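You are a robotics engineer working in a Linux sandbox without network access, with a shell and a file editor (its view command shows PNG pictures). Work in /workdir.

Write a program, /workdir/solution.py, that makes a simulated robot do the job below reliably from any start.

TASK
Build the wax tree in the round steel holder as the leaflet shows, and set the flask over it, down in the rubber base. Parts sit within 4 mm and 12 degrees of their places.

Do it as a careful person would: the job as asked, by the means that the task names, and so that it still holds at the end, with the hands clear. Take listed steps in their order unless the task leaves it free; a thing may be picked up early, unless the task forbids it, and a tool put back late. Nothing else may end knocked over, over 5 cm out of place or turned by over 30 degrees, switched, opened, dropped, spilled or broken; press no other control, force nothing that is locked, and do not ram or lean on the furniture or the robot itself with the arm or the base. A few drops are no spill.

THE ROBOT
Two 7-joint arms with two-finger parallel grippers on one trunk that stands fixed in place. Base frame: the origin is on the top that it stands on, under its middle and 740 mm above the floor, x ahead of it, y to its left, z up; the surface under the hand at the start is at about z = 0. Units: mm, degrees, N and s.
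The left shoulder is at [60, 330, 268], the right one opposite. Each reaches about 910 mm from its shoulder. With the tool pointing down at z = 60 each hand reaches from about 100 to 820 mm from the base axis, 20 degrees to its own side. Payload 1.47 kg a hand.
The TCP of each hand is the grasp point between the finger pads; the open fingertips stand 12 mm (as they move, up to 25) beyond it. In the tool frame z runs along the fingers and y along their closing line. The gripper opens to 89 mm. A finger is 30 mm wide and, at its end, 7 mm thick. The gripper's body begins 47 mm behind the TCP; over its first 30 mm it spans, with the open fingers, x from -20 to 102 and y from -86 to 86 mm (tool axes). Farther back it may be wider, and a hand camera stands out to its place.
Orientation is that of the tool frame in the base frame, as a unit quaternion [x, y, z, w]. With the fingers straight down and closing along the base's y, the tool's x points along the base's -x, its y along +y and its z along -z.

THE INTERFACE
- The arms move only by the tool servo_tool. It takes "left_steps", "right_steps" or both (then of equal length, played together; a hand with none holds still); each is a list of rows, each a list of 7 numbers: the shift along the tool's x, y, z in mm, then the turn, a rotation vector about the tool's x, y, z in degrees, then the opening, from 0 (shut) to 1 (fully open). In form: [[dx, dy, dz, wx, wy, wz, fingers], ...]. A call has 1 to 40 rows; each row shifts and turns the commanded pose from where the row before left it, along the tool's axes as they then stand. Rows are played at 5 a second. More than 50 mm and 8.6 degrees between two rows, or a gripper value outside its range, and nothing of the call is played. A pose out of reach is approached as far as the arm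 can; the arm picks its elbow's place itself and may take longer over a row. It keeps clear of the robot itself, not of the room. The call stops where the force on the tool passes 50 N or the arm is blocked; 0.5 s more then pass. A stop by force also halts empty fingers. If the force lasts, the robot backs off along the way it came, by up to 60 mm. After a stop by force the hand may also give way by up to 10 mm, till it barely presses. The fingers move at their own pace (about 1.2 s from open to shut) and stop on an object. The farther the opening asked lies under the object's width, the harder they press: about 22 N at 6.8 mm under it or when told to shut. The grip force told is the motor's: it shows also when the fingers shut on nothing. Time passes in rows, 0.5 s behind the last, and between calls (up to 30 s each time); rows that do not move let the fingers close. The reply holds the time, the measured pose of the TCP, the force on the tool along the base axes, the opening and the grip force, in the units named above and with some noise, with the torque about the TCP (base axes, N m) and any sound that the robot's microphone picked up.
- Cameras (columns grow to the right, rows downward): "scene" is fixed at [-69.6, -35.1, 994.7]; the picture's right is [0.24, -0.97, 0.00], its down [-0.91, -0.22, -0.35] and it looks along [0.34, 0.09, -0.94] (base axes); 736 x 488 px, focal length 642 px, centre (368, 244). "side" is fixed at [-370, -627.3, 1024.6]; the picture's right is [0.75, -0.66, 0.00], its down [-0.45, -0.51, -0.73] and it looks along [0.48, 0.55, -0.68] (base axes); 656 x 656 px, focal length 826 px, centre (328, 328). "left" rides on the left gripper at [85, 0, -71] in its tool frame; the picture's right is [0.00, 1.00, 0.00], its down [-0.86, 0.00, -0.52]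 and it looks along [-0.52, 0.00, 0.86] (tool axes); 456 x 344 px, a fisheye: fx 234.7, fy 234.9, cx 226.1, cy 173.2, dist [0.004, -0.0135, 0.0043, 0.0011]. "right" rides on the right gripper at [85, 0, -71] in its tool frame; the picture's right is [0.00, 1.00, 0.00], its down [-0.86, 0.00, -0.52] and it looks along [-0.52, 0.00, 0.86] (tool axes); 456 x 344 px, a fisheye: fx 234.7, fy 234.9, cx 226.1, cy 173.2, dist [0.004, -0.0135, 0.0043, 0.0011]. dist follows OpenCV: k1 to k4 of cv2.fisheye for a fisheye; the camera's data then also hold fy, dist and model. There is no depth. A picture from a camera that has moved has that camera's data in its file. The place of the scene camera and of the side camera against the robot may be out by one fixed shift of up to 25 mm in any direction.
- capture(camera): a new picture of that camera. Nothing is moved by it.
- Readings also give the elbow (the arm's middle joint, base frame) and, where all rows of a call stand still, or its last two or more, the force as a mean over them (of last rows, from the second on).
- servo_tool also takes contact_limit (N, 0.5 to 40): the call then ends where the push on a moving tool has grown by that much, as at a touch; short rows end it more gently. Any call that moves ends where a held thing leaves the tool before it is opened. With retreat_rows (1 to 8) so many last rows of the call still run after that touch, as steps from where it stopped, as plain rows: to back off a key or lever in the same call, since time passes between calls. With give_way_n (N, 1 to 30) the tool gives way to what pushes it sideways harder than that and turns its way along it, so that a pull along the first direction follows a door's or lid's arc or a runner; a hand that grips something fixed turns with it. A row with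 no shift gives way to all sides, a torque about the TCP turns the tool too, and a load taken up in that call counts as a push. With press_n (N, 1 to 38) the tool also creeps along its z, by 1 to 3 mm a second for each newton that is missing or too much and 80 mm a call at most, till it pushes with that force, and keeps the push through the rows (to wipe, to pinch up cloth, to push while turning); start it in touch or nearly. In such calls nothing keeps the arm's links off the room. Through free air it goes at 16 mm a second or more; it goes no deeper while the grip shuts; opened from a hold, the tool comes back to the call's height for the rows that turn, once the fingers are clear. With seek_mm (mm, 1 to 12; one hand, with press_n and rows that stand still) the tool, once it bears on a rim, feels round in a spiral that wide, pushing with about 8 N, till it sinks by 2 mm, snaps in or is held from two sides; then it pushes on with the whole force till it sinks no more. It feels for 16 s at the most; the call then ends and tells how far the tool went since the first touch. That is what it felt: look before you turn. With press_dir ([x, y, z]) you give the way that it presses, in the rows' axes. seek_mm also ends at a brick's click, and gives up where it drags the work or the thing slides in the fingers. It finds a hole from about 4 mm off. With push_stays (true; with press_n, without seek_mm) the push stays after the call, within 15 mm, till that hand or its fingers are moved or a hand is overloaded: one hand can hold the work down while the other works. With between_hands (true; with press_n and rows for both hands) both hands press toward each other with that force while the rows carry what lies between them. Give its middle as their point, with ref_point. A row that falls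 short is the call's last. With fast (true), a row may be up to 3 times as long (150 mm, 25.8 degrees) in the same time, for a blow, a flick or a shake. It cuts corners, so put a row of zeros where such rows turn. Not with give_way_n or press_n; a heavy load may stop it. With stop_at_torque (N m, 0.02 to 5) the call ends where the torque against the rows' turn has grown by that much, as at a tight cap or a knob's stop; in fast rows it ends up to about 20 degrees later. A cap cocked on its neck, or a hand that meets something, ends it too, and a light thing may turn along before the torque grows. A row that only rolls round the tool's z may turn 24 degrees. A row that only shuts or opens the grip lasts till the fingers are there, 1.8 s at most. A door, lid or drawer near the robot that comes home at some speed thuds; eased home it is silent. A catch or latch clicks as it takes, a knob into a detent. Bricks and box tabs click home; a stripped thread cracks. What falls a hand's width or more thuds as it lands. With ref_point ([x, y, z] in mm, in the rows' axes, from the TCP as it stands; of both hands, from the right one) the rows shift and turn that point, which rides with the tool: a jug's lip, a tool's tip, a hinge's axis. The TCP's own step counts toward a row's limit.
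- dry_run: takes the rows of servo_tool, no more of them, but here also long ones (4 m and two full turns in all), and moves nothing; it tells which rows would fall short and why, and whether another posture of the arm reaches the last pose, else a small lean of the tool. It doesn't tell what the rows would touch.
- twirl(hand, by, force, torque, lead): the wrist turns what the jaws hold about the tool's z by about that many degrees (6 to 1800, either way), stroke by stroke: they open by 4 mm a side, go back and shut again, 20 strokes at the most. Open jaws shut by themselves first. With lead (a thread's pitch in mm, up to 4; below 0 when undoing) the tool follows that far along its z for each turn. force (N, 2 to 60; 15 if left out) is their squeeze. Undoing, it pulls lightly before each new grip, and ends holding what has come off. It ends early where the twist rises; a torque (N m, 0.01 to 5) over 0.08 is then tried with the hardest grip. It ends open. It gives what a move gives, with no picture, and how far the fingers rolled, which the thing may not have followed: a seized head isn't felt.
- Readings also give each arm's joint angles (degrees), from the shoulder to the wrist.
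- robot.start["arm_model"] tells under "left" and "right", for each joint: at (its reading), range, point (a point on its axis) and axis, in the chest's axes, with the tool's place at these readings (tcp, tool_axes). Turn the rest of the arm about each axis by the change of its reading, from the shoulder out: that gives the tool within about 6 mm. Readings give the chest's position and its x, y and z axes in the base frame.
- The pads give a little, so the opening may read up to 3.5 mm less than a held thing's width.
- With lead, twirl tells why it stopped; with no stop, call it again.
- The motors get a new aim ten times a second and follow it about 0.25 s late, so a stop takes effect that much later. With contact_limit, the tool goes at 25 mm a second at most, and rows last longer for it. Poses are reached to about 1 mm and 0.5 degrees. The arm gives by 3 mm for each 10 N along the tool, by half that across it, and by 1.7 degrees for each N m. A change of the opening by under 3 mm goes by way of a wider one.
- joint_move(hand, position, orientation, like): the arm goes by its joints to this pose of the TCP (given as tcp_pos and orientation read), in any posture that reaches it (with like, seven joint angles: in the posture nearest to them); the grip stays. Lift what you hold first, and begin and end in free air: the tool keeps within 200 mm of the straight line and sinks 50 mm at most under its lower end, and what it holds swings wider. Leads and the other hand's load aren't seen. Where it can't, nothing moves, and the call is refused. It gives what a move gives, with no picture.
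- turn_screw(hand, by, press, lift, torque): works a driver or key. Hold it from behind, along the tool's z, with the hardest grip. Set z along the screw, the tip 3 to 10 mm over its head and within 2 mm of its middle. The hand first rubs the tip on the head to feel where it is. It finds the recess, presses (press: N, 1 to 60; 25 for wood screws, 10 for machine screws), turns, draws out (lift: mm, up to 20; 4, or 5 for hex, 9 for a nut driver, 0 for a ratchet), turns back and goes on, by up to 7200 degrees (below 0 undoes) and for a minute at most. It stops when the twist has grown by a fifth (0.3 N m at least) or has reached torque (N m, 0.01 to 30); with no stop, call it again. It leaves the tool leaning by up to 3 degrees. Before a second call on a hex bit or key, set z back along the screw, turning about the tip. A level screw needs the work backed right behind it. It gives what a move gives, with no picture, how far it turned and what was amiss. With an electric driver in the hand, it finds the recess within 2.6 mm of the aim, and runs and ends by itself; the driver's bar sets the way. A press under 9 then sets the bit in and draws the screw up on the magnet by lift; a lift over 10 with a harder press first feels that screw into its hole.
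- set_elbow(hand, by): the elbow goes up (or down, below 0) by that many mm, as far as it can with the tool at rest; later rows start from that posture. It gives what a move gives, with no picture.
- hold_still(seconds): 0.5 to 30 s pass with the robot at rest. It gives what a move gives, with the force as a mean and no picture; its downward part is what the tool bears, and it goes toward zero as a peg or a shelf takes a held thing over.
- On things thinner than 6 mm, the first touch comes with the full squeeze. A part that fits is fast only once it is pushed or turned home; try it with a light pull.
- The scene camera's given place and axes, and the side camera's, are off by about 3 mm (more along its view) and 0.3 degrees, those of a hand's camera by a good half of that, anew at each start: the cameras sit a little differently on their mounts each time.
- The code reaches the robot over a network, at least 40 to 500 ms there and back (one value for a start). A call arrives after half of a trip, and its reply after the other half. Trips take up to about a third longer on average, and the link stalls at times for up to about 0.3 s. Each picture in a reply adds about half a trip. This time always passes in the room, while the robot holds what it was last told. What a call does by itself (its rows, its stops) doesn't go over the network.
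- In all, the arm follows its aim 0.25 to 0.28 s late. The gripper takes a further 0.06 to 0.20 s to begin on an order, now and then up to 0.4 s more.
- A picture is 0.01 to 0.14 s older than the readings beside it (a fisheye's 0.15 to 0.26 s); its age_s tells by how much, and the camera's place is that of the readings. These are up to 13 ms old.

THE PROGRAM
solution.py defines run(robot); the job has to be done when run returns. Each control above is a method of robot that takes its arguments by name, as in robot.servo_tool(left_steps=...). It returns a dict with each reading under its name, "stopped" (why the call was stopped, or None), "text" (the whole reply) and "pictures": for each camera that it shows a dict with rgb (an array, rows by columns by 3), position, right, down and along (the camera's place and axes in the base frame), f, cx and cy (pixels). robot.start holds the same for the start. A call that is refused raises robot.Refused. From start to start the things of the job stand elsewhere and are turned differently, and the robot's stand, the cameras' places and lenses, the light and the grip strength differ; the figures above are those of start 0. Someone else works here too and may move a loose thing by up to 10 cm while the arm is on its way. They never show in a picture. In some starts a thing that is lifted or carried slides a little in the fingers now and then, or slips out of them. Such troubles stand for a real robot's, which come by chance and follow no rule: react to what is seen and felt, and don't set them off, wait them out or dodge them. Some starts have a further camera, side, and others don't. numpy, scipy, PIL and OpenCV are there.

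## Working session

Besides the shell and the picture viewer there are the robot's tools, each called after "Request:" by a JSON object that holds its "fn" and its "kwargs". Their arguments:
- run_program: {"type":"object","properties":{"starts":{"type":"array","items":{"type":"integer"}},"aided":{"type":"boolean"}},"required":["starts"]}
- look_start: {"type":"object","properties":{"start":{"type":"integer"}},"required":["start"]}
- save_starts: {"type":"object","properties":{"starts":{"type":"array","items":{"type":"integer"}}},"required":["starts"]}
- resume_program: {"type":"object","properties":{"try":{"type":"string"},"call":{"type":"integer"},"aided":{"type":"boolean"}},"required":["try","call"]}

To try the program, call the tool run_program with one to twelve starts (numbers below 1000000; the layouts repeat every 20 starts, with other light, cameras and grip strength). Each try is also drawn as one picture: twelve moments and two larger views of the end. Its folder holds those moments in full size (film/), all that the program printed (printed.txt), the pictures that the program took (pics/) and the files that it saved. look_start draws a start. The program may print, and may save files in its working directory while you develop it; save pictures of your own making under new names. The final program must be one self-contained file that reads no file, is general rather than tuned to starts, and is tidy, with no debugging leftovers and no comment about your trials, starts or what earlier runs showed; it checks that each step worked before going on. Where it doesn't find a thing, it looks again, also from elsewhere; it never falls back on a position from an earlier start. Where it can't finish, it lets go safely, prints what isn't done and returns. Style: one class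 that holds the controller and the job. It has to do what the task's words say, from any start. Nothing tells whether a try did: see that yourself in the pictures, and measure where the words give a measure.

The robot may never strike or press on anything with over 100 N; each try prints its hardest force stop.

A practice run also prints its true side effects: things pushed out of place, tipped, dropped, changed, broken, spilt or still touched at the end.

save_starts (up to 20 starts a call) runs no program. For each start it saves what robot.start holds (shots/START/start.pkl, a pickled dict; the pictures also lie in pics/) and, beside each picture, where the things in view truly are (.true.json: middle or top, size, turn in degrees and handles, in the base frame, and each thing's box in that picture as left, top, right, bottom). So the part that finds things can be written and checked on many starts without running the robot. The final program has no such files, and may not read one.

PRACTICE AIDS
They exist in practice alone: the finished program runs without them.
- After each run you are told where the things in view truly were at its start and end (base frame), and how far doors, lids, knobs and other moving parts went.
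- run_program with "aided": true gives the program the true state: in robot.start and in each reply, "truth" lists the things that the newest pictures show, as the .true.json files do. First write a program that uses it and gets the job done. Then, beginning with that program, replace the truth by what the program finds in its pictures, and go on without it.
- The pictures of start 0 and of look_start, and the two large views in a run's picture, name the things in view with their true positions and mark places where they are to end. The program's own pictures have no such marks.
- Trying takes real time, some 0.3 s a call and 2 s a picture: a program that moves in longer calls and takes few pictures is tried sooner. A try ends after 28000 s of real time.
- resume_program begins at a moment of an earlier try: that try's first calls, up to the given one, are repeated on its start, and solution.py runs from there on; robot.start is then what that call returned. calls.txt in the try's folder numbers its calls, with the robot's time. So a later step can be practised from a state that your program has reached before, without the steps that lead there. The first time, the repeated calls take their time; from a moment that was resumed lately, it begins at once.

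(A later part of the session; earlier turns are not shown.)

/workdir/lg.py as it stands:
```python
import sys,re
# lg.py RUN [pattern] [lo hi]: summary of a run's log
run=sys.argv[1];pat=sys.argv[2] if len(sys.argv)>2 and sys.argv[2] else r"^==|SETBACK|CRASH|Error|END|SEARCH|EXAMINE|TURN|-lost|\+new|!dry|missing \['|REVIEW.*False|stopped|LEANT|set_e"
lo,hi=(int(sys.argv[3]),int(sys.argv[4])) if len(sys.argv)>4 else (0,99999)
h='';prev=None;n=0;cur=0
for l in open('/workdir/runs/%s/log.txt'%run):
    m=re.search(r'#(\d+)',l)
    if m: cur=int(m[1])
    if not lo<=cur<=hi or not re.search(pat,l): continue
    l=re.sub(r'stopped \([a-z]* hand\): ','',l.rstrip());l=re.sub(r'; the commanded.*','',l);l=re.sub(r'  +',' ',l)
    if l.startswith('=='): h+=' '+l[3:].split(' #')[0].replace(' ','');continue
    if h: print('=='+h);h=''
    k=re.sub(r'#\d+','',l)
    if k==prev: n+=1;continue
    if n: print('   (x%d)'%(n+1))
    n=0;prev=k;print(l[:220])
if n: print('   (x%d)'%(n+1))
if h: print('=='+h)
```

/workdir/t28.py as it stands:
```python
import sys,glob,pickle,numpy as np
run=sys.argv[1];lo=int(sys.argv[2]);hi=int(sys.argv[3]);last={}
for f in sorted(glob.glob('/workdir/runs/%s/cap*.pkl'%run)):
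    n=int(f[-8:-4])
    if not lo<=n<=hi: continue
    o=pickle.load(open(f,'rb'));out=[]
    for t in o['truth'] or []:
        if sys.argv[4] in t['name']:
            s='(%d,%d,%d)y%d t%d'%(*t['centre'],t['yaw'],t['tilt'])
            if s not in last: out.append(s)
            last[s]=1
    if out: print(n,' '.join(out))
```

```bash
cd /workdir; grep -c "LEANT" runs/037_*/log.txt; grep -h "!WALL" runs/037_*/log.txt | cut -c1-170 | head -8; for s in 403 418 405; do echo "--- $s"; python lg.py 037_start$s "^==|SETBACK|CRASH|END|DRAG|UNSEAT|REVIEW.*False|still missing" | cut -c1-150 | head -70; done
```

```text
runs/037_start403/log.txt:0
runs/037_start404/log.txt:0
runs/037_start405/log.txt:0
runs/037_start414/log.txt:0
runs/037_start417/log.txt:0
runs/037_start418/log.txt:0
   #9 12s joint l [425.7 170.  439.7] F [ 0.2 -0.6 -0.1] w 88.7 [  5 -10   1  97  28 100 -32] !WALL 3 [  5. -10.   1.  97.  28. 100. -32.]  
   #10 13s joint l [424.1 176.8 440.1] F [-0.1 -1.1  0.6] w 88.7 [  2 -12   0 100  32  99 -14] !WALL 1 [  2. -12.  -0. 100.  32.  99. -14.]  
   #1 1s joint l [401.6 232.3 284.4] F [ 1.   0.2 -0.1] w 88.9 [  19  -23   -4  130    2   74 -144] !WALL -21 [  19.  -23.   -4.  130.    2.   74. -144.]  
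   #2 2s joint l [405.4 224.8 302.9] F [-0.4  0.3 -0.3] w 88.9 [  16  -21   -3  126    6   78 -125] !WALL -15 [  16.  -21.   -3.  126.    6.   78. -125.]  
   #3 4s joint l [409.2 218.2 323.2] F [0.1 0.8 0.2] w 88.9 [  14  -20   -3  121   11   82 -107] !WALL -10 [  14.  -20.   -3.  121.   11.   82. -107.]  
   #4 5s joint l [413.5 209.4 343. ] F [ 0.2 -0.1 -0.2] w 88.9 [ 11 -18  -2 117  15  85 -89] !WALL -6 [ 11. -18.  -2. 117.  15.  85. -89.]  
   #5 6s joint l [416.6 200.8 366.9] F [0.  0.1 0.2] w 88.9 [  9 -17  -1 113  20  89 -70] !WALL -4 [  9. -17.  -1. 113.  20.  89. -70.]  
   #6 7s joint l [419.9 192.3 390.4] F [0.3 0.4 0.2] w 88.9 [  7 -15  -1 109  24  92 -51] !WALL -2 [  7. -15.  -1. 109.  24.  92. -51.]  
--- 403
== rubberbase shorttrunk lowerrunner signet1 signet2 signet3 signet4 signet5 longtrunk
SETBACK #737 long trunk the long trunk is not in its place
== upperrunner band1 band2 band3
SETBACK #954 band 3 the band did not go in
== band4 band5
   (x4)
SETBACK #1248 band 5 the upper runner does not stand as it did
== heart flask
END 2120s #1394 cpu 231
--- 418
== rubberbase shorttrunk lowerrunner signet1 signet2 signet3
SETBACK #466 signet 3 the right arm was stopped on its way
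SETBACK #579 signet 3 the signet has slid in the fingers
== signet4
   (x2)
SETBACK #720 signet 4 the signet has slid in the fingers
== signet5
   (x2)
SETBACK #769 signet 5 there is no room to grip the signet
SETBACK #863 signet 5 the signet has slid in the fingers
SETBACK #884 signet 5 the left arm was stopped on its way
SETBACK #1095 signet 2 the signet was not gripped
SETBACK #1128 signet 3 the signet was not gripped
== longtrunk upperrunner band1 band2 band3 band4 band5 heart flask
SETBACK #1481 flask the left arm was stopped on its way
 still missing ['flask']
   (x3)
SETBACK #1906 flask no flask is to be seen
 still missing ['flask']
SETBACK #2034 flask no flask is to be seen
 still missing ['flask']
SETBACK #2166 flask no flask is to be seen
SETBACK in build no flask is to be seen
END 3034s #2168 cpu 451
--- 405
== rubberbase shorttrunk lowerrunner signet1 signet2 signet3 signet4 signet5
SETBACK #612 signet 5 there is no way to grip the signet
DRAG #613 right signet[73.6 20.6 4.2] y174 t85 s0.93 [37.6 13.7 0. ] tilt 50
SETBACK #622 signet 5 the signet is hidden from the hand
SETBACK #638 signet 5 there is no way to grip the signet
DRAG #639 right signet[74.8 21. 4.2] y174 t85 s0.80 [40. 0. 0.] tilt 50
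SETBACK #647 signet 5 the signet is hidden from the hand
SETBACK #664 signet 5 there is no way to grip the signet
DRAG #665 right signet[74.8 20.6 4.2] y174 t85 s0.90 [40. 0. 0.] tilt 50
SETBACK #672 signet 5 the signet is hidden from the hand
SETBACK #689 signet 5 there is no way to grip the signet
DRAG #690 right signet[74.7 21. 4.2] y175 t85 s0.94 [40. 0. 0.] tilt 50
SETBACK #699 signet 5 the signet is hidden from the hand
SETBACK #712 signet 5 there is no way to grip the signet
DRAG #713 right signet[73.4 19.9 4.2] y133 t85 s0.87 [40. 0. 0.] tilt 50
SETBACK #722 signet 5 the signet is hidden from the hand
SETBACK #736 signet 5 there is no way to grip the signet
DRAG #737 right signet[74.6 20.9 4.2] y174 t85 s0.86 [40. 0. 0.] tilt 50
SETBACK #745 signet 5 the signet is hidden from the hand
SETBACK #758 signet 5 there is no way to grip the signet
DRAG #759 right signet[72.6 21.7 4.2] y129 t85 s0.90 [37.6 13.7 0. ] tilt 50
SETBACK #768 signet 5 the signet is hidden from the hand
SETBACK #781 signet 5 there is no way to grip the signet
DRAG #782 right signet[74.6 20.7 4.2] y174 t85 s0.88 [40. 0. 0.] tilt 50
SETBACK #791 signet 5 the signet is hidden from the hand
SETBACK #807 signet 5 there is no way to grip the signet
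DRAG #808 right signet[74.5 20.8 4.2] y174 t85 s0.84 [40. 0. 0.] tilt 50
SETBACK #817 signet 5 the signet is hidden from the hand
SETBACK #851 signet 5 there is no way to grip the signet
DRAG #852 right signet[73.6 21.2 4.2] y174 t85 s0.93 [37.6 13.7 0. ] tilt 50
SETBACK #860 signet 5 the signet is hidden from the hand
SETBACK #877 signet 5 there is no way to grip the signet
DRAG #878 right signet[74.5 21.3 4.2] y176 t85 s0.95 [40. 0. 0.] tilt 50
SETBACK #887 signet 5 the signet is hidden from the hand
SETBACK #903 signet 5 there is no way to grip the signet
DRAG #904 right signet[74.5 21.2 4.2] y175 t85 s0.95 [ 37.6 -13.7 0. ] tilt 50
SETBACK #913 signet 5 the signet is hidden from the hand
SETBACK #935 signet 5 there is no way to grip the signet
DRAG #936 right signet[73.6 21. 4.2] y174 t85 s0.90 [40. 0. 0.] tilt 50
SETBACK #944 signet 5 the signet is hidden from the hand
SETBACK #959 signet 5 there is no way to grip the signet
DRAG #960 right signet[74.6 21. 4.2] y175 t85 s0.90 [40. 0. 0.] tilt 50
SETBACK #969 signet 5 the signet is hidden from the hand
SETBACK #981 signet 5 there is no way to grip the signet
DRAG #982 right signet[74.7 20.9 4.2] y174 t85 s0.91 [40. 0. 0.] tilt 50
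SETBACK #989 signet 5 the signet is hidden from the hand
SETBACK #1007 signet 5 there is no way to grip the signet
DRAG #1008 right signet[74.8 21.8 4.2] y175 t85 s0.95 [40. 0. 0.] tilt 50
SETBACK #1017 signet 5 the signet is hidden from the hand
SETBACK #1031 signet 5 there is no way to grip the signet
DRAG #1032 right signet[74.6 21.6 4.2] y175 t85 s0.94 [40. 0. 0.] tilt 50
SETBACK #1041 signet 5 the signet is hidden from the hand
SETBACK #1055 signet 5 there is no way to grip the signet
DRAG #1056 right signet[74.2 20.9 4.2] y175 t85 s0.95 [40. 0. 0.] tilt 50
SETBACK #1065 signet 5 the signet is hidden from the hand
SETBACK #1079 signet 5 there is no way to grip the signet
DRAG #1080 right signet[74.5 21.4 4.2] y175 t85 s0.94 [40. 0. 0.] tilt 50
SETBACK #1089 signet 5 the signet is hidden from the hand
SETBACK #1112 signet 5 there is no way to grip the signet
DRAG #1113 right signet[74. 21.1 4.2] y175 t85 s0.89 [40. 0. 0.] tilt 50
SETBACK #1121 signet 5 the signet is hidden from the hand
SETBACK #1136 signet 5 there is no way to grip the signet
DRAG #1137 right signet[74.6 21.2 4.2] y174 t85 s0.90 [ 37.6 -13.7 0. ] tilt 50
SETBACK #1146 signet 5 the signet is hidden from the hand
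SETBACK #1173 signet 5 there is no way to grip the signet
DRAG #1174 right signet[73.8 21.1 4.2] y175 t85 s0.89 [ 37.6 -13.7 0. ] tilt 50
SETBACK #1182 signet 5 the signet is hidden from the hand
SETBACK #1194 signet 5 there is no way to grip the signet
DRAG #1195 right signet[74.7 20.8 4.2] y176 t85 s0.91 [ 37.6 -13.7 0. ] tilt 50
SETBACK #1204 signet 5 the signet is hidden from the hand
```

View /workdir/runs/037_start418/film.png

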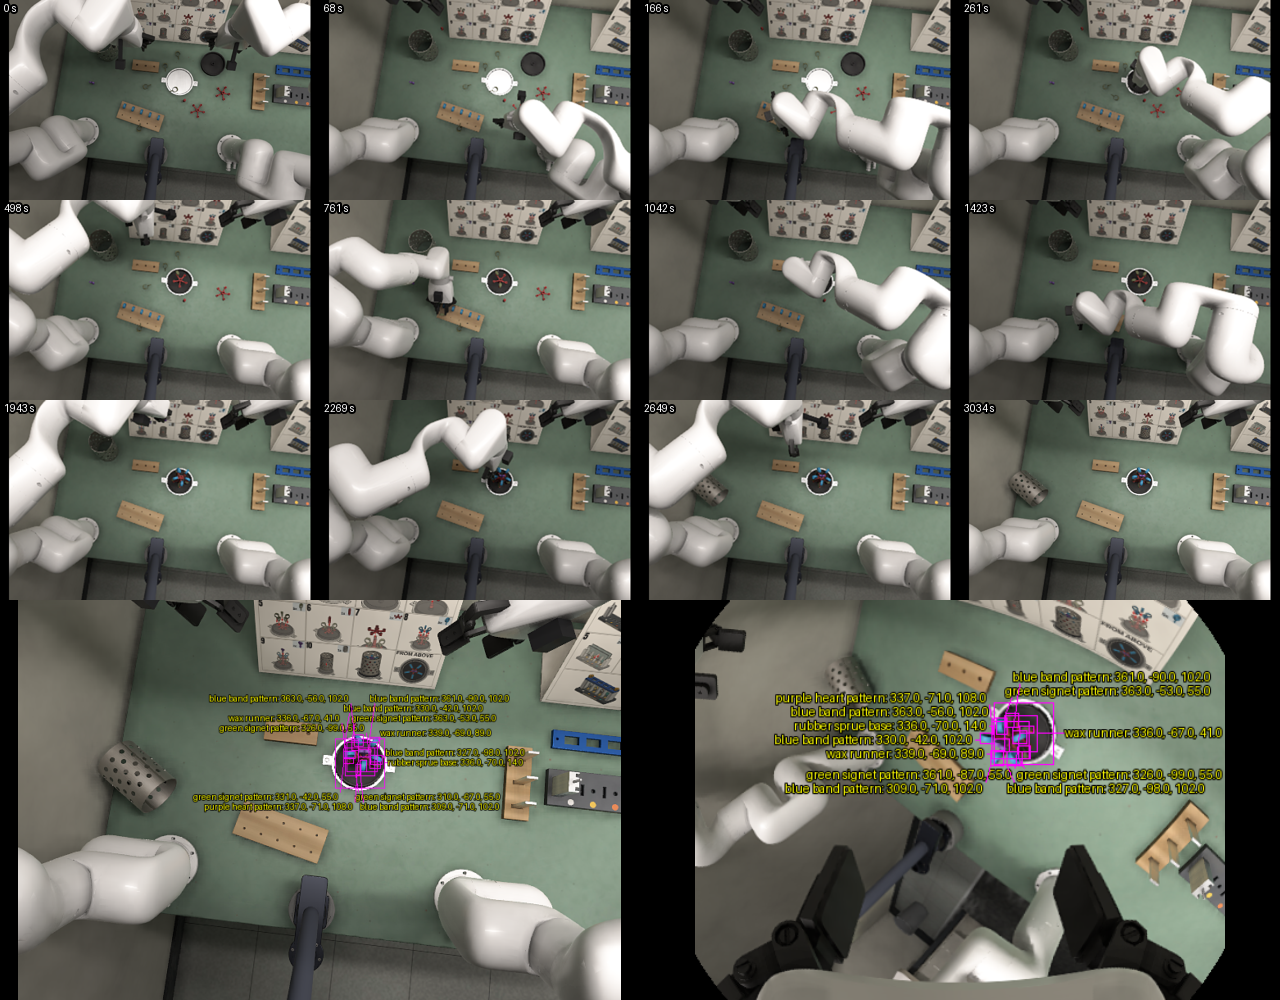

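```bash
cd /workdir && python lg.py 037_start418 "." 1455 1490 | grep -v "JM " | cut -c1-230 | head -50; echo; python lg.py 037_start418 "joint|SETBACK|PICK" 460 467 | cut -c1-260;  python lg.py 037_start418 "joint|SETBACK|PICK" 878 885 | cut -c1-260
```

```text
 #1456 capture left
 #1457 2015s joint l [420.2 47.9 315.5] F [1.3 0.1 0. ] w 88.8 [ 40 -3 -12 108 22 79 34]
 #1458 2016s joint l [432. 114.6 378.1] F [-0.3 -0.1 -0.7] w 88.8 [ 14 -8 1 104 28 90 10] wall 24
 #1459 2018s joint l [424.3 177. 440.7] F [0. 0.1 0.7] w 88.8 [ 1 -12 1 100 33 100 -15] wall 18
 #1460 2020s joint r [343.7 -77.8 194.2] F [-0.6 -0.3 -0.5] w 50.2 [ 45 -14 2 137 -11 58 -75]
 #1461 2021s servo r [343.6 -77.8 193.9] F [-0.8 0.7 -0.1] w 88.8 L
 #1463 capture right
 REFIT #1463 upper runner [ 0.2 -0.7] yaw -179.6 -> 177.8 agree 0.45
 CONFIRM #1463 upper runner ['0.66', '0.69', '0.69']
 LEAN #1463 upper runner 1.1 edges 0.46
 CONFIRM #1463 band 1 ['0.95', '0.95', '0.92']
 CONFIRM #1463 band 2 ['0.97', '0.95', '0.97']
 CONFIRM #1463 band 3 ['0.97', '0.96', '0.96']
 CONFIRM #1463 band 4 ['0.95', '0.95', '0.94']
 CONFIRM #1463 band 5 ['0.97', '0.92', '0.95']
 CONFIRM #1463 heart ['0.96', '0.95', '0.95']
 LEAN #1463 heart 0.6 edges 0.62
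 CONFIRM #1463 signet 1 ['0.01', '0.75', '0.58']
 CONFIRM #1463 signet 2 ['0.42', '0.55', '0.73']
 CONFIRM #1463 signet 3 ['0.16', '0.75', '0.24']
 CONFIRM #1463 signet 4 ['0.17', '0.80', '0.64']
 CONFIRM #1463 signet 5 ['0.66', '0.29', '0.09']
REVIEW #1463 True [('upper runner', -2), ('band 1', -2), ('band 2', -4), ('band 3', -1), ('band 4', -4), ('band 5', -3), ('heart', 1)]
== flask
PICK #1463 left flask[444.6 283.1 65. ] y-3 t0 s0.83 tilt 0 cost 35 hold 0 seat
 #1464 2026s servo l [424.6 176.6 440.2] F [ 0.1 -0.1 0.1] w 50.0 L wall 18
 #1465 2028s joint l [435.6 203.9 368.3] F [-0.7 -0.2 -0.1] w 50.0 [ 2 -14 1 111 25 89 -38] wall 18
 #1466 2029s joint l [433. 235.8 300.1] F [0. 0.8 0.2] w 50.0 [ -4 -17 7 123 20 78 -63]
 #1467 2030s joint l [420.5 268.8 236.1] F [-0.3 1.2 -0.2] w 50.0 [ -5 -20 9 135 12 67 -87]
 #1468 2032s joint l [399.9 300.5 180.3] F [ 0.1 1. -0.4] w 50.0 [ -6 -22 11 146 5 55 -110]
 #1470 capture left
 #1472 2034s servo l [399.9 300.5 180.3] F [-0.1 0.3 -0.4] w 11.9 L
 #1473 2036s servo l [398.3 298.1 144.2] F [-0.2 -0.2 -0.8] w 11.9 L4
 #1474 2037s servo l [399.4 298.4 144.4] F [0.5 0.3 0.3] w 11.9 L
 #1475 2038s servo l [399.3 298.3 144.3] F [-0.5 -0.4 0.6] w 11.9 L
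 #1476 2039s servo l [398.7 297.1 145.4] F [0.4 1.1 0.3] w 11.9 L
 #1477 2041s servo l [398.7 298.3 125.2] F [-0.2 0.9 -0.6] w 11.9 L3
 #1478 2042s servo l [398.9 298.2 125.3] F [-0.8 -0.3 -0.1] w 4.6 L
 #1479 2044s servo l [398.9 297.1 180.1] F [ 0.3 0.3 -3.8] w 4.6 L
 got w 4.6 (4.4) flask[444.6 283.7 65. ] y1 t0 s0.92
 #1480 2046s joint r [ 424.6 -176.5 440.1] F [-0.6 -0.9 0.3] w 88.8 [ 1 -12 1 100 33 100 -15]
 #1481 2048s joint l [417.1 135.2 251.1] F [ 0.4 -0.6 -0.6] w 0.0 [ 14 -13 14 126 3 67 -126] the held thing left the tool
SETBACK #1481 flask the left arm was stopped on its way
 #1483 2050s servo l [417.1 135.3 250.9] F [0. 1. 1.5] w 0.0 L stopped in row 1 (left hand): the held thing left the tool
SEARCH #1483 ['flask']
 #1484 2053s joint l [380. 83.4 215.9] F [-0.2 0.7 0. ] w 0.0 [ 14 -18 26 138 0 52 -129]
 #1485 2055s servo l [380. 83.4 215.9] F [ 0. -0.7 -0.4] w 88.4 L
 #1487 capture left
 #1488 2058s joint l [412.2 50.9 226.7] F [0.5 0.3 0.2] w 88.4 [ 25 -4 15 121 -3 62 -83]
 #1489 2060s joint l [450.4 34.3 215.7] F [-0.8 0.6 -0.9] w 88.4 [ 38 11 2 105 -7 73 -35]

 #461 647s joint r [455.2 63.7 456.9] F [-0.1 1.2 0.3] w 22.7 [24 -4 15 95 16 62 99]
 #462 649s joint r [455.2 64.2 456. ] F [-0.6 0.2 -0.5] w 22.7 [ 22 -4 17 95 16 62 144]
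 #466 655s joint r [443.8 76.5 308.8] F [ 0.6 0. -0.4] w 0.3 [17 9 26 97 14 66 79] the held thing left the tool
SETBACK #466 signet 3 the right arm was stopped on its way
 #879 1237s joint l [474.4 75. 430.8] F [ 0.1 -0.7 0.5] w 11.0 [16 -6 4 96 24 81 19]
 #880 1238s joint l [453.4 130.5 431.7] F [ 0.5 -0.1 -0.6] w 11.0 [ 6 -10 5 99 29 90 2] wall 23
 #881 1239s joint l [424.5 176.6 440.6] F [ 0.4 0.2 -0.5] w 11.0 [ 4 -12 -2 100 32 100 -14] wall 14
 #882 1240s joint l [436.8 139.6 404.1] F [-1.4 0.1 -0.4] w 11.0 [ 6 -10 3 103 31 92 1] wall 21
 #883 1241s joint l [442.6 102.2 365.3] F [0.7 1.2 0.1] w 9.6 [ 14 -7 2 106 29 85 18]
 #884 1242s joint l [440.8 75.1 337.7] F [-0.6 0.4 -0.7] w 0.0 [ 15 -5 5 108 28 80 28] the held thing left the tool
SETBACK #884 signet 5 the left arm was stopped on its way
```

```bash
cd /workdir && python lg.py 037_start403 "." 715 830 | grep -v "JM \|joint\|capture" | cut -c1-170 | head -90; python t28.py 037_start403 690 900 "long wax"
```

```text
 #718 1138s servo r [216.9 40.5 112.6] F [ 0.1 -0.2 -0.3] w 18.0 L
 #719 1140s servo r [215. 40.1 76.5] F [-0.9 0.8 -0.4] w 18.0 L4
 #720 1142s servo r [215.7 39.8 57. ] F [-0.1 0.3 0.1] w 18.0 L3
 #721 1144s servo r [215.7 39.9 57.2] F [ 0. -0.7 0.7] w 12.0 L
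 #722 1146s servo r [215.8 39.5 112.7] F [-0.2 0.6 -0.9] w 12.0 L
 got w 12.0 (11.9) long trunk[215.5 40.2 22.5] y-16 t0 s0.94
 INSERT #724 long trunk right yaw 0 lean 0
 GAUGE #726 1 long trunk agree 0.42 dfoot [-0.4 0.1 -0. ] drot [-0.1 -2.2 -3.3]
 REFIT #726 lower runner [ 0.2 -0.3] yaw 36.8 -> 37.4 agree 0.50
 #728 1153s servo r [339. -71.3 110.1] F [-0.6 -0.7 -0.2] w 12.0 L4
 #729 1154s servo r [339. -71.2 110.4] F [-0.5 -0.1 -0.1] w 12.0 L
 #730 1155s servo r [340.7 -71.2 110.3] F [ 0.5 -0.1 -0.4] w 12.0 L
 #731 1156s servo r [339.8 -70.4 110.2] F [0.6 0.1 0.6] w 12.0 L
 #732 1160s servo r [339.8 -70.9 99.8] F [0.5 1.4 1.9] w 12.0 L3
 LETGO foot [338. -71. 42.6] off [ 0.2 0.2 -0.1]
 #733 1162s servo r [339.7 -71.5 98.3] F [-0.9 -0.2 0.6] w 17.4 L
 #734 1164s servo r [339.2 -71.8 153.9] F [-1.2 0. -0.4] w 17.4 L
 #735 1165s servo r [339.2 -71.8 153.6] F [-0.7 -1. 0.1] w 49.5 L
 REFIT #737 long trunk [0.1 0.1] yaw 0.2 -> -0.2 agree 0.28
 CONFIRM #737 long trunk ['0.83']
 LEAN #737 long trunk 3.4 edges 0.25
SETBACK #737 long trunk the long trunk is not in its place
 #740 1172s servo r [346.9 -74.3 144.5] F [-0.6 0.4 -0.5] w 88.2 L
 REFIT #749 lower runner [0. 0.7] yaw 37.4 -> 36.8 agree 0.33
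 CONFIRM #749 lower runner ['0.80', '0.82', '0.83']
 LEAN #749 lower runner 2.9 edges 0.35
 CONFIRM #749 signet 1 ['0.92', '0.93', '0.91']
 CONFIRM #749 signet 2 ['0.93', '0.90', '0.90']
 CONFIRM #749 signet 3 ['0.91', '0.92', '0.93']
 CONFIRM #749 signet 4 ['0.93', '0.90', '0.91']
 CONFIRM #749 signet 5 ['0.89', '0.82', '0.88']
REVIEW #749 True [('lower runner', 1), ('signet 1', 4), ('signet 2', 2), ('signet 3', 1), ('signet 4', 2), ('signet 5', 3)]
SEARCH #749 ['long trunk']
 +new #761 long trunk[337.9 -69.9 63.6] y0 t3 s0.82L
EXAMINE #761 long trunk[337.9 -69.9 63.6] y0 t3 s0.82L
 +new #771 long trunk[335. -76.2 70.3] y152 t34 s0.75L
 -> ['runner[337.9 -70.5 38.5] y37 t0 s0.00', 'signet[361.1 -53.2 62.1] y40 t0 s0.00', 'signet[308.9 -70.9 62.1] y-178 t0 s0.00', 'signet[361.6 -87.2 62.1] y145 t0 s0.00'
PICK #771 left long trunk[335. -76.2 70.3] y152 t34 s0.75L tilt 34 cost 38 hold 0 seat
 #778 1227s servo l [335.6 -44.4 151.4] F [0.1 0.1 0.3] w 18.1 L
 #779 1229s servo l [340.1 -57.2 118.5] F [-0.1 0.7 -0.1] w 18.1 L4
 #780 1230s servo l [341.1 -56.3 118.3] F [0. 0.1 0. ] w 18.1 L
 #781 1231s servo l [341.5 -57.1 118.4] F [ 1.2 0.5 -0.4] w 18.1 L
 #782 1233s servo l [343.2 -62.4 99.5] F [0.3 0.4 0. ] w 18.1 L3
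 #783 1235s servo l [342.8 -61.4 100.2] F [-0.1 0. 2. ] w 11.4 L
 #784 1237s servo l [335.4 -49.5 152.5] F [-0.1 0.3 0. ] w 11.4 L
 got w 11.4 (11.9) long trunk[335.2 -75.9 68.9] y156 t30 s0.85L
 INSERT #787 long trunk left yaw 0 lean 0
 GAUGE #789 1 long trunk agree 0.21 dfoot [-1. -0.2 -0.1] drot [ 0.2 -4.3 4.3]
 REFIT #789 lower runner [-0.4 0.3] yaw 36.8 -> 36.0 agree 0.63
 #791 1247s servo l [340.4 -66.3 110. ] F [ 0.5 -1.1 0.1] w 11.4 L4
 #792 1251s servo l [339.5 -66.8 99.1] F [ 0.5 0.6 -0.5] w 11.4 L3
 LETGO foot [337.1 -70.7 41.5] off [-0.4 -0.5 -1.2]
 #793 1253s servo l [339.2 -66.8 98.4] F [0.4 1.3 0.6] w 18.0 L
 #794 1255s servo l [340.1 -67.6 154.4] F [ 0.7 -0.2 0.9] w 18.0 L
 #795 1256s servo l [340.2 -67.5 154.2] F [ 0.4 -0.1 0.9] w 50.2 L
 REFIT #797 long trunk [ 0.1 -2.3] yaw 0.2 -> 0.9 agree 0.33
 CONFIRM #797 long trunk ['0.77']
 LEAN #797 long trunk 5.9 edges 0.39
== upperrunner
PICK #797 right runner[ 235.6 -340.4 6.4] y50 t0 s0.97 tilt 22 cost 26 hold 44 seat
 #798 1261s servo r [ 424.4 -176.7 440.2] F [-0.3 -0.1 0.1] w 49.5 L
 #803 1268s servo r [ 234.8 -339.5 93.1] F [-0.1 0.3 -0.1] w 19.6 L
 #804 1270s servo r [ 234.3 -340.2 57.7] F [ 0.3 0.7 -0.5] w 19.6 L4
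 #805 1272s servo r [ 235.2 -340. 38.8] F [ 0.3 0.3 -0.3] w 19.6 L3
 #806 1274s servo r [ 235.2 -340. 38.8] F [-0.8 0.5 -0.5] w 14.8 L
 #807 1276s servo r [ 234.6 -340.3 93. ] F [ 0.6 -0.3 0. ] w 14.8 L
 got w 14.8 (14.5) runner[ 236. -340.8 6.4] y50 t0 s0.98
 INSERT #811 upper runner right yaw 180 lean 22
 GAUGE #813 1 runner agree 0.75 dfoot [ 0.8 0.1 -0.3] drot [-0. -0.2 0. ]
 REFIT #813 long trunk [-1. 2.8] yaw 0.9 -> 0.2 agree 0.27
 #815 1288s servo r [337.7 -71.1 129.4] F [-0.6 -0.1 -0.3] w 14.8 L4
 #816 1289s servo r [337.6 -71.3 129.1] F [-0.3 0. 0.3] w 14.8 L
 #817 1290s servo r [337.6 -71.3 129.2] F [ 0.1 -0.2 -0.5] w 14.8 L
 #818 1291s servo r [337.6 -71.3 129.2] F [ 0. 1.1 -0.7] w 14.8 L
 #819 1296s servo r [336.1 -72.1 117.5] F [-0.6 -0.4 -0.2] w 14.8 L3
 LETGO foot [335.6 -70.1 79.1] off [-1. -0.4 -0.8]
 #820 1297s servo r [336.2 -72.1 117.6] F [ 0.6 -0.3 0. ] w 19.5 L
 #821 1299s servo r [336.7 -72.4 172.5] F [ 0.1 -0.8 -0.8] w 19.5 L
 #822 1301s servo r [336.9 -72.1 172.4] F [ 0.5 -0.4 0.3] w 49.3 L
 REFIT #824 upper runner [-1. 1.1] yaw 179.8 -> -178.6 agree 0.31
 CONFIRM #824 upper runner ['0.91']
 LEAN #824 upper runner 4.7 edges 0.33
== band1
PICK #824 left band[310.2 51.5 32.8] y2 t0 s0.93 tilt 0 cost 28 hold 0 seat
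693 (216,40,23)y145 t0
726 (338,-71,120)y160 t1
737 (338,-71,65)y158 t0
789 (337,-77,120)y-1 t30
797 (350,-96,26)y57 t48
824 (350,-96,26)y58 t48
```

```bash
cd /workdir && for d in runs/037_*; do echo $d $(stat -c %y $d/solution.py $d/film.png | cut -c12-19); done; echo flask picks $(cat runs/0[23]*/log.txt | grep -c "PICK.* flask"); grep -H "SETBACK #[0-9]* flask" runs/0[23]*/log.txt | cut -c1-120 | head -20; echo all picks $(cat runs/03[057]*/log.txt | grep -c "^ got") slips $(cat runs/03[057]*/log.txt | grep "joint\|servo" | grep "left the tool" | grep -vc "row 1") ; cat src/2b_holds.py; sed -n 1,155p src/2_shapes.py
```

```text
runs/037_start403 07:38:21 00:00:00
runs/037_start404 07:38:42 00:00:00
runs/037_start405 07:38:24 00:00:00
runs/037_start414 07:38:25 00:00:00
runs/037_start417 07:38:39 00:00:00
runs/037_start418 07:38:23 00:00:00
flask picks 36
runs/027_start1/log.txt:SETBACK #1115 flask the flask slipped out
runs/037_start418/log.txt:SETBACK #1481 flask the left arm was stopped on its way 
runs/037_start418/log.txt:SETBACK #1906 flask no flask is to be seen 
runs/037_start418/log.txt:SETBACK #2034 flask no flask is to be seen 
runs/037_start418/log.txt:SETBACK #2166 flask no flask is to be seen 
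all picks 643 slips 19
# ---------------------------------------------------------------- grips and seats

# How exactly a hold controls its part: to move it aside, to set it in a firm hole, in a loose socket.
ROUGH, FAIR, EXACT = range(3)


def hold(frame, tilt, width, below, gap, slack, grade, cost=0):
    """A way to grip a part. The frame lies at the point to be gripped, z up, y along the closing line.

    The fingers reach `below` under that point; tilted, they do so with one corner. The result's
    grip is the part's pose in the tool frame.
    """
    R, a = tool_axes(0, tilt), np.radians(abs(tilt))
    inset = below / (np.sin(a) + np.cos(a))
    contact = np.array([np.sign(tilt) * (15 - inset), 0, finger_reach(width) - inset])
    return SimpleNamespace(grip=inv(frame @ pose(R, -R @ contact)), contact=contact, width=width,
                           opening=width + 2 * gap, slack=slack, grade=grade, cost=cost)


def upright_holds(tips, width, gap, yaw_step=180, slack=BY_SHAFT):
    return [hold(pose(rz(yaw), (tips + 6) * Z), tilt, width, 6, gap, slack, EXACT, 2 * abs(tilt))
            for yaw in range(0, 360, yaw_step) for tilt in (0, 22, -22, 38, -38)]


def lying_frames(height):
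    for up, along in itertools.product((Y, -Y), (Z, -Z)):
        yield pose(np.array([along, np.cross(up, along), up]).T, height * Z)


def lying_holds(height, width, below):
    return [hold(frame, tilt, width, below, 3, BY_EDGES, FAIR, 30 + abs(abs(tilt) - 45))
            for frame in lying_frames(height) for tilt in (0, 25, -25, 35, -35, 45, -45, 55, -55, 62, -62)]


def ring_holds(kind):
    """Holds for a lying ring: across it, askew across it, by its stem, or by its wall."""
    centre, inner, _, _ = RINGS[kind]
    holds = lying_holds(centre + 0.2, 23.2, 3.4)
    for frame, way, tilt in itertools.product(lying_frames(centre), (25, -25), (0, 40, -40)):
        holds.append(hold(frame @ pose(rz(way)), tilt, 23.5, 3.2, 3, BY_EDGES, ROUGH, 60))
    for frame, tilt in itertools.product(lying_frames(7), (32, -32, 45, -45, 58, -58)):
        holds.append(hold(frame, tilt, 4, 1.4, 3, BY_EDGES, ROUGH, 130))
    for a, up, along in itertools.product((0, 45, -45, 90, -90, 130, -130), (Y, -Y), (X, -X)):
        outer, half_width = ring_cut(kind, a)
        point = (inner - 0.9 + outer) / 2 * Z + (half_width - 2) * up
        frame = pose(ry(a), centre * Z) @ pose(np.array([along, np.cross(up, along), up]).T, point)
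        width, below = outer - inner + 0.9, min(half_width - 0.4, 3.6)
        holds += [hold(frame, tilt, width, below, 2.6, BY_EDGES, ROUGH, 110 + 2 * abs(abs(tilt) - 45))
                  for tilt in (33, -33, 45, -45, 58, -58)]
    skin = SHAPES[kind].skin
    return [grasp for grasp in holds if box_gaps(hand_boxes(grasp.opening), apply(grasp.grip, skin)).min() > 0.8]


# Seen from the side, a held part appears this much farther from the hand's own camera than it is.
GAUGE_OFFSET = np.array([0.3, 0, -0.45])
# The opening of an empty hand that hovers over its work: wide enough to look between the fingers.
LOOKING = 50
# After so many setbacks a part is put down and gripped anew; after so many seconds the job is given up.
HOPELESS, PATIENCE = 4, 5000
# How far the flask is lifted to clear the tree.
OVER_TREE = 140
# Where both hands work most easily, and how far a part is drawn that lies too close to something.
MAT_MIDDLE, DRAG = np.array([330, 30, 0]), 40
HOLDS = {
    "base": upright_holds(7, 16, 5, 30),
    "short trunk": upright_holds(10, 11.9, 4, 30) + lying_holds(14, 11.9, 4.5),
    "long trunk": upright_holds(32, 11.9, 3, 18) + lying_holds(34, 11.9, 4.5),
    "runner": upright_holds(8.5, 14.5, 2.75, 18),
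    "heart": upright_holds(27.4, 5.8, 3, slack=BY_FACES) + lying_holds(30, 23.6, 2.6),
    "signet": upright_holds(31, 10.5, 2.5, slack=BY_TAPER) + ring_holds("signet"),
    "band": upright_holds(24, 8.8, 3, slack=BY_FACES) + ring_holds("band"),
    "flask": [hold(pose(rz(yaw)) @ pose(p=(0, 47.8 * side, 106)), 0, 4.4, 6, 4, BY_EDGES, EXACT)
              for yaw in range(0, 360, 18) for side in (1, -1)]}


def new_seat(name, kind, on, height, depth, yaw=None, radius=0):
    """A part's place on another: its height there, how deep it goes in, its turn, its distance from the axis."""
    return SimpleNamespace(name=name, kind=kind, on=on, height=height, depth=depth, yaw=yaw, radius=radius)


def ring_seats(kind, runner):
    """The sockets in an order that keeps the loose runner in balance."""
    return [new_seat(f"{kind} {k + 1}", kind, runner, 2.6, 8, yaw, SOCKET_CIRCLE)
            for k, yaw in enumerate((36, 180, -36, 108, -108))]


SEATS = [new_seat("rubber base", "base", "holder", 4, 6),
         new_seat("short trunk", "short trunk", "rubber base", 9.3, 7),
         new_seat("lower runner", "runner", "short trunk", 19.2, 7.8, 180),
         *ring_seats("signet", "lower runner"),
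         new_seat("long trunk", "long trunk", "lower runner", 10.2, 7.8),
         new_seat("upper runner", "runner", "long trunk", 37.2, 7.8, 180),
         *ring_seats("band", "upper runner"),
         new_seat("heart", "heart", "upper runner", 10.2, 7.8, 90),
         new_seat("flask", "flask", "rubber base", 5, 14)]
# After each stage the tree is checked, since the next one closes it in.
STAGES = SEATS[:8], SEATS[8:-1], SEATS[-1:]
# Where a part's foot is tried, from the aimed place, when it lands on the rim of its hole.
PROBES = [0 * X, *(1.3 * rz(a) @ X for a in (0, 180, 120, 300, 60, 240))]


def new_goal(T, cost, grade=ROUGH, depth=0, seat=None, rise=55):
    """A pose for a part: on the mat, in a hole of some depth, or in its seat."""
    outward = rz(seat.yaw) @ X if seat and seat.radius else 0 * X
    return SimpleNamespace(T=T, cost=cost, grade=grade, depth=depth, seat=seat, rise=rise, outward=outward)


# ---------------------------------------------------------------- the things

def circle(r, z, x=0.0, n=24):
    a = np.linspace(0, 2 * np.pi, n, endpoint=False)
    return np.stack([x + r * np.cos(a), r * np.sin(a), np.full(n, z)], 1)


def lathe(profile, x=0.0, n=20):
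    return np.concatenate([circle(r, z, x, n) for r, z in profile])


def turned_skin(profile, step, x=0.0):
    """Points on the surface that a profile of (radius, height) sweeps out."""
    rings = []
    for a, b in zip(profile, profile[1:]):
        for r, z in np.linspace(a, b, int(norm(np.subtract(a, b)) / step) + 2):
            rings.append(circle(r, z, x, int(2 * np.pi * r / step) + 1))
    return np.concatenate(rings)


def box_skin(low, high, step):
    """Points on the top and the sides of a box."""
    axes = [np.linspace(a, b, int((b - a) / step) + 2) for a, b in zip(low, high)]
    P = np.stack(np.meshgrid(*axes), -1).reshape(-1, 3)
    return P[(P[:, :2] == low[:2]).any(1) | (P == high).any(1)]


def shape(colour, hulls, skin, middle, period=0, rims=()):
    """A model: convex pieces, surface points, the height of its middle, its turn symmetry."""
    ends = np.cumsum([0] + [len(piece) for piece in (*hulls, *rims)])
    pieces = [np.arange(a, b) for a, b in zip(ends, ends[1:])]
    points = np.concatenate([*hulls, *rims])
    boxes = np.concatenate([bounds(np.concatenate(part)) for part in (hulls[:-1], hulls[-1:]) if part])
    return SimpleNamespace(
        colour=colour, points=points, boxes=boxes + [[-1], [1]], hulls=pieces[:len(hulls)], rims=pieces[len(hulls):],
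        skin=np.concatenate(skin), middle=middle * Z, period=period,
        size=norm(points - middle * Z, axis=1).max(), height=points[:, 2].max())


def trunk_shape(length):
    pin = [(2.7, 0), (3.5, 0.8), (3.5, length - 0.8), (2.7, length)]
    body = [(5.95, 7.8), (5.95, length - 7.8)]
    skin = turned_skin(pin[:2] + body + pin[2:] + [(0, length)], 2.5)
    return shape("red", [lathe(pin), lathe(body)], [skin], length / 2)


def runner_shape():
    hub, socket = [(7.5, 0), (7.5, 18)], [(5.15, 0), (5.15, 10.6)]
    arm = lathe([(2.85, 5), (2.85, 26)], n=8)[:, ::-1] + 2.45 * Z
    hulls, skin = [lathe(hub)], [turned_skin(hub + [(4, 18)], 3)]
    for R in rz(72 * np.arange(5)):
        hulls += [lathe(socket, SOCKET_CIRCLE) @ R.T, arm @ R.T]
        skin += [turned_skin(socket + [(3, 10.6)], 3, SOCKET_CIRCLE) @ R.T,
                 box_skin((9, -2, 2.5), (23, 2, 5.3), 4) @ R.T]
    return shape("red", hulls, skin, 6, period=72)


def ring_cut(kind, a):
    """A ring's outer radius and half width at an angle from its top."""
    return [np.interp(abs(a), [0, 15, 30, 45, 60, 90, 180], row) for row in RINGS[kind][2:]]


def ring_shape(kind, colour):
    """A ring in the plane y = 0, on a stem."""
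    (centre, inner, _, _), cuts = RINGS[kind], []
    for a in np.linspace(-180, 180, 25):
        r, w = ring_cut(kind, a)
        cut = [(0, s * y, z) for s in (1, -1)
               for y, z in ((w - 0.4, inner), (w, (inner + r) / 2), (w - 1.2, r))]
        cuts.append(cut @ ry(a).T + centre * Z)
    stem = [(1.3, 0), (2, 0.7), (2, centre - inner - 0.5)]
    hulls = [np.concatenate(cuts[k:k + 2]) for k in range(24)] + [lathe(stem, n=10)]
    return shape(colour, hulls, cuts + [turned_skin(stem, 2.5)], centre, period=180)


def heart_shape():
    pin, collar = [(2.7, 0), (3.4, 0.7), (3.4, 8)], [(4.9, 7.8), (4.9, 9.3), (3.4, 15)]
    hulls = [lathe(pin), lathe(collar)]
    for side in (1, -1):
        lobe = np.vstack([circle(5.93, 0, 5.9 * side, 16)[:, [0, 2, 1]] + 30.1 * Z,
                          [(2.5, 0, 16), (-2.5, 0, 16)]])
        hulls.append(np.vstack([lobe + 2.9 * Y, lobe - 2.9 * Y]))
    skin = hulls[2:] + [turned_skin(pin + collar, 2.5), box_skin((-6, -2.9, 22), (6, 2.9, 33), 3)]
    return shape("purple", hulls, skin, 22, period=180)


def rack_shape(x, y):
    box = (-x, -y, 0), (x, y, 14.2)
    return shape("wood", [corners(box)], [box_skin(*box, 3.5)], 14, period=180)


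def holder_shape():
    lug = (-11, -83.6, 0), (11, 83.6, 4.6)
    skin = [turned_skin([(63.8, 0), (63.8, 10.1), (58.5, 10.1), (57, 4), (0, 4)], 3),
            box_skin(*lug, 3.5)]
    skin += [turned_skin([(4.5, 7), (0, 7)], 3) + 74 * side * Y for side in (1, -1)]
    return shape("steel", [lathe([(63.8, 0), (63.8, 10.1)], n=72), corners(lug)], skin, 7, 180)


def base_shape():
    profile = [(55.9, 0), (55.9, 19), (51, 19), (51, 5), (8, 5), (8, 16), (4, 16)]
    return shape("black", [lathe(profile[:2], n=72)], [turned_skin(profile, 4)], 10)


def flask_shape():
    wall = [(50, 0), (50, 130)]
    skin = [turned_skin(wall, 5), circle(48, 130, n=60)]
    return shape("grey", [lathe(wall, n=72)], skin, 65, rims=[circle(49, 130, n=72)])


SOCKET_CIRCLE = 29.0
# The rings: height of the centre, inner radius, and outer radii and half widths from top to stem.
RINGS = {"signet": (27, 9.55, [13.3, 13.9, 14.2, 13.5, 12.3, 11.6, 11.25], [5.25, 5.1, 4.8, 4.1, 3.3, 2.5, 2.4]),
         "band": (26.5, 9, [11.6] * 7, [4.4] * 7)}
SHAPES = {
    "holder": holder_shape(), "base": base_shape(), "flask": flask_shape(),
    "rack": rack_shape(39.2, 101), "block": rack_shape(24.5, 61),
    "short trunk": trunk_shape(27), "long trunk": trunk_shape(45),
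    "runner": runner_shape(), "heart": heart_shape(),
    "signet": ring_shape("signet", "olive"), "band": ring_shape("band", "blue")}
COUNTS = {kind: 1 for kind in SHAPES} | {"signet": 5, "band": 5, "runner": 2}
ROUND = {"holder": (63.8, 10), "base": (55.9, 19), "flask": (49, 130)}
# What the flask hides, and a runner of what lies under it.
SCREENS = {"flask": np.array([[(-47, -47, 0), (47, 47, 130)]]), "runner": np.array([[(-27, -27, 0), (27, 27, 10)]])}
# The lean of each part's axis when it lies on its side.
LYING = {"signet": 85, "band": 90, "heart": 95, "short trunk": 90, "long trunk": 90}
# How far a fit may shift and turn a thing: at rest, in any attitude, on its pin, rocking on its pin.
FLAT, FREE = [4, 4, 0.01, 0.01, 0.01, 10], [3, 3, 3, 10, 10, 10]
SEATED, ROCKING = [1, 1, 0.01, 0.01, 0.01, 6], [1, 1, 0.3, 6, 6, 6]
# The same between the pads, which close along y: held by flat or tapered faces, round the axis, by its edges.
BY_FACES, BY_TAPER = [2, 0.15, 2, 0.3, 2, 0.3], [2, 0.5, 2, 3, 4, 1]
BY_SHAFT, BY_EDGES = [2, 0.15, 2, 0.3, 2, 8], [2, 0.5, 2, 3, 6, 3]
# Where the small wooden block is screwed down, from the holder.
BLOCK_PLACE = np.array([55.2, 164.8, 0])
# The mouths of the rack's holes, and the height at which a ring stands in one.
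RACK_HOLES, IN_RACK = np.array([(x, y, 14.2) for x in (-20, 20) for y in range(-80, 81, 40)]), 6.3


def new_thing(kind, T, fixed=False):
    return SimpleNamespace(kind=kind, T=T, fixed=fixed, score=0, leans=False, vague=False, examined=False,
                           views=[], hold=None)


def middle_of(thing):
    return apply(thing.T, SHAPES[thing.kind].middle)


def is_lying(thing):
    return thing.T[2, 2] < 0.7


def skin_of(thing):
    return apply(thing.T, SHAPES[thing.kind].skin)
```

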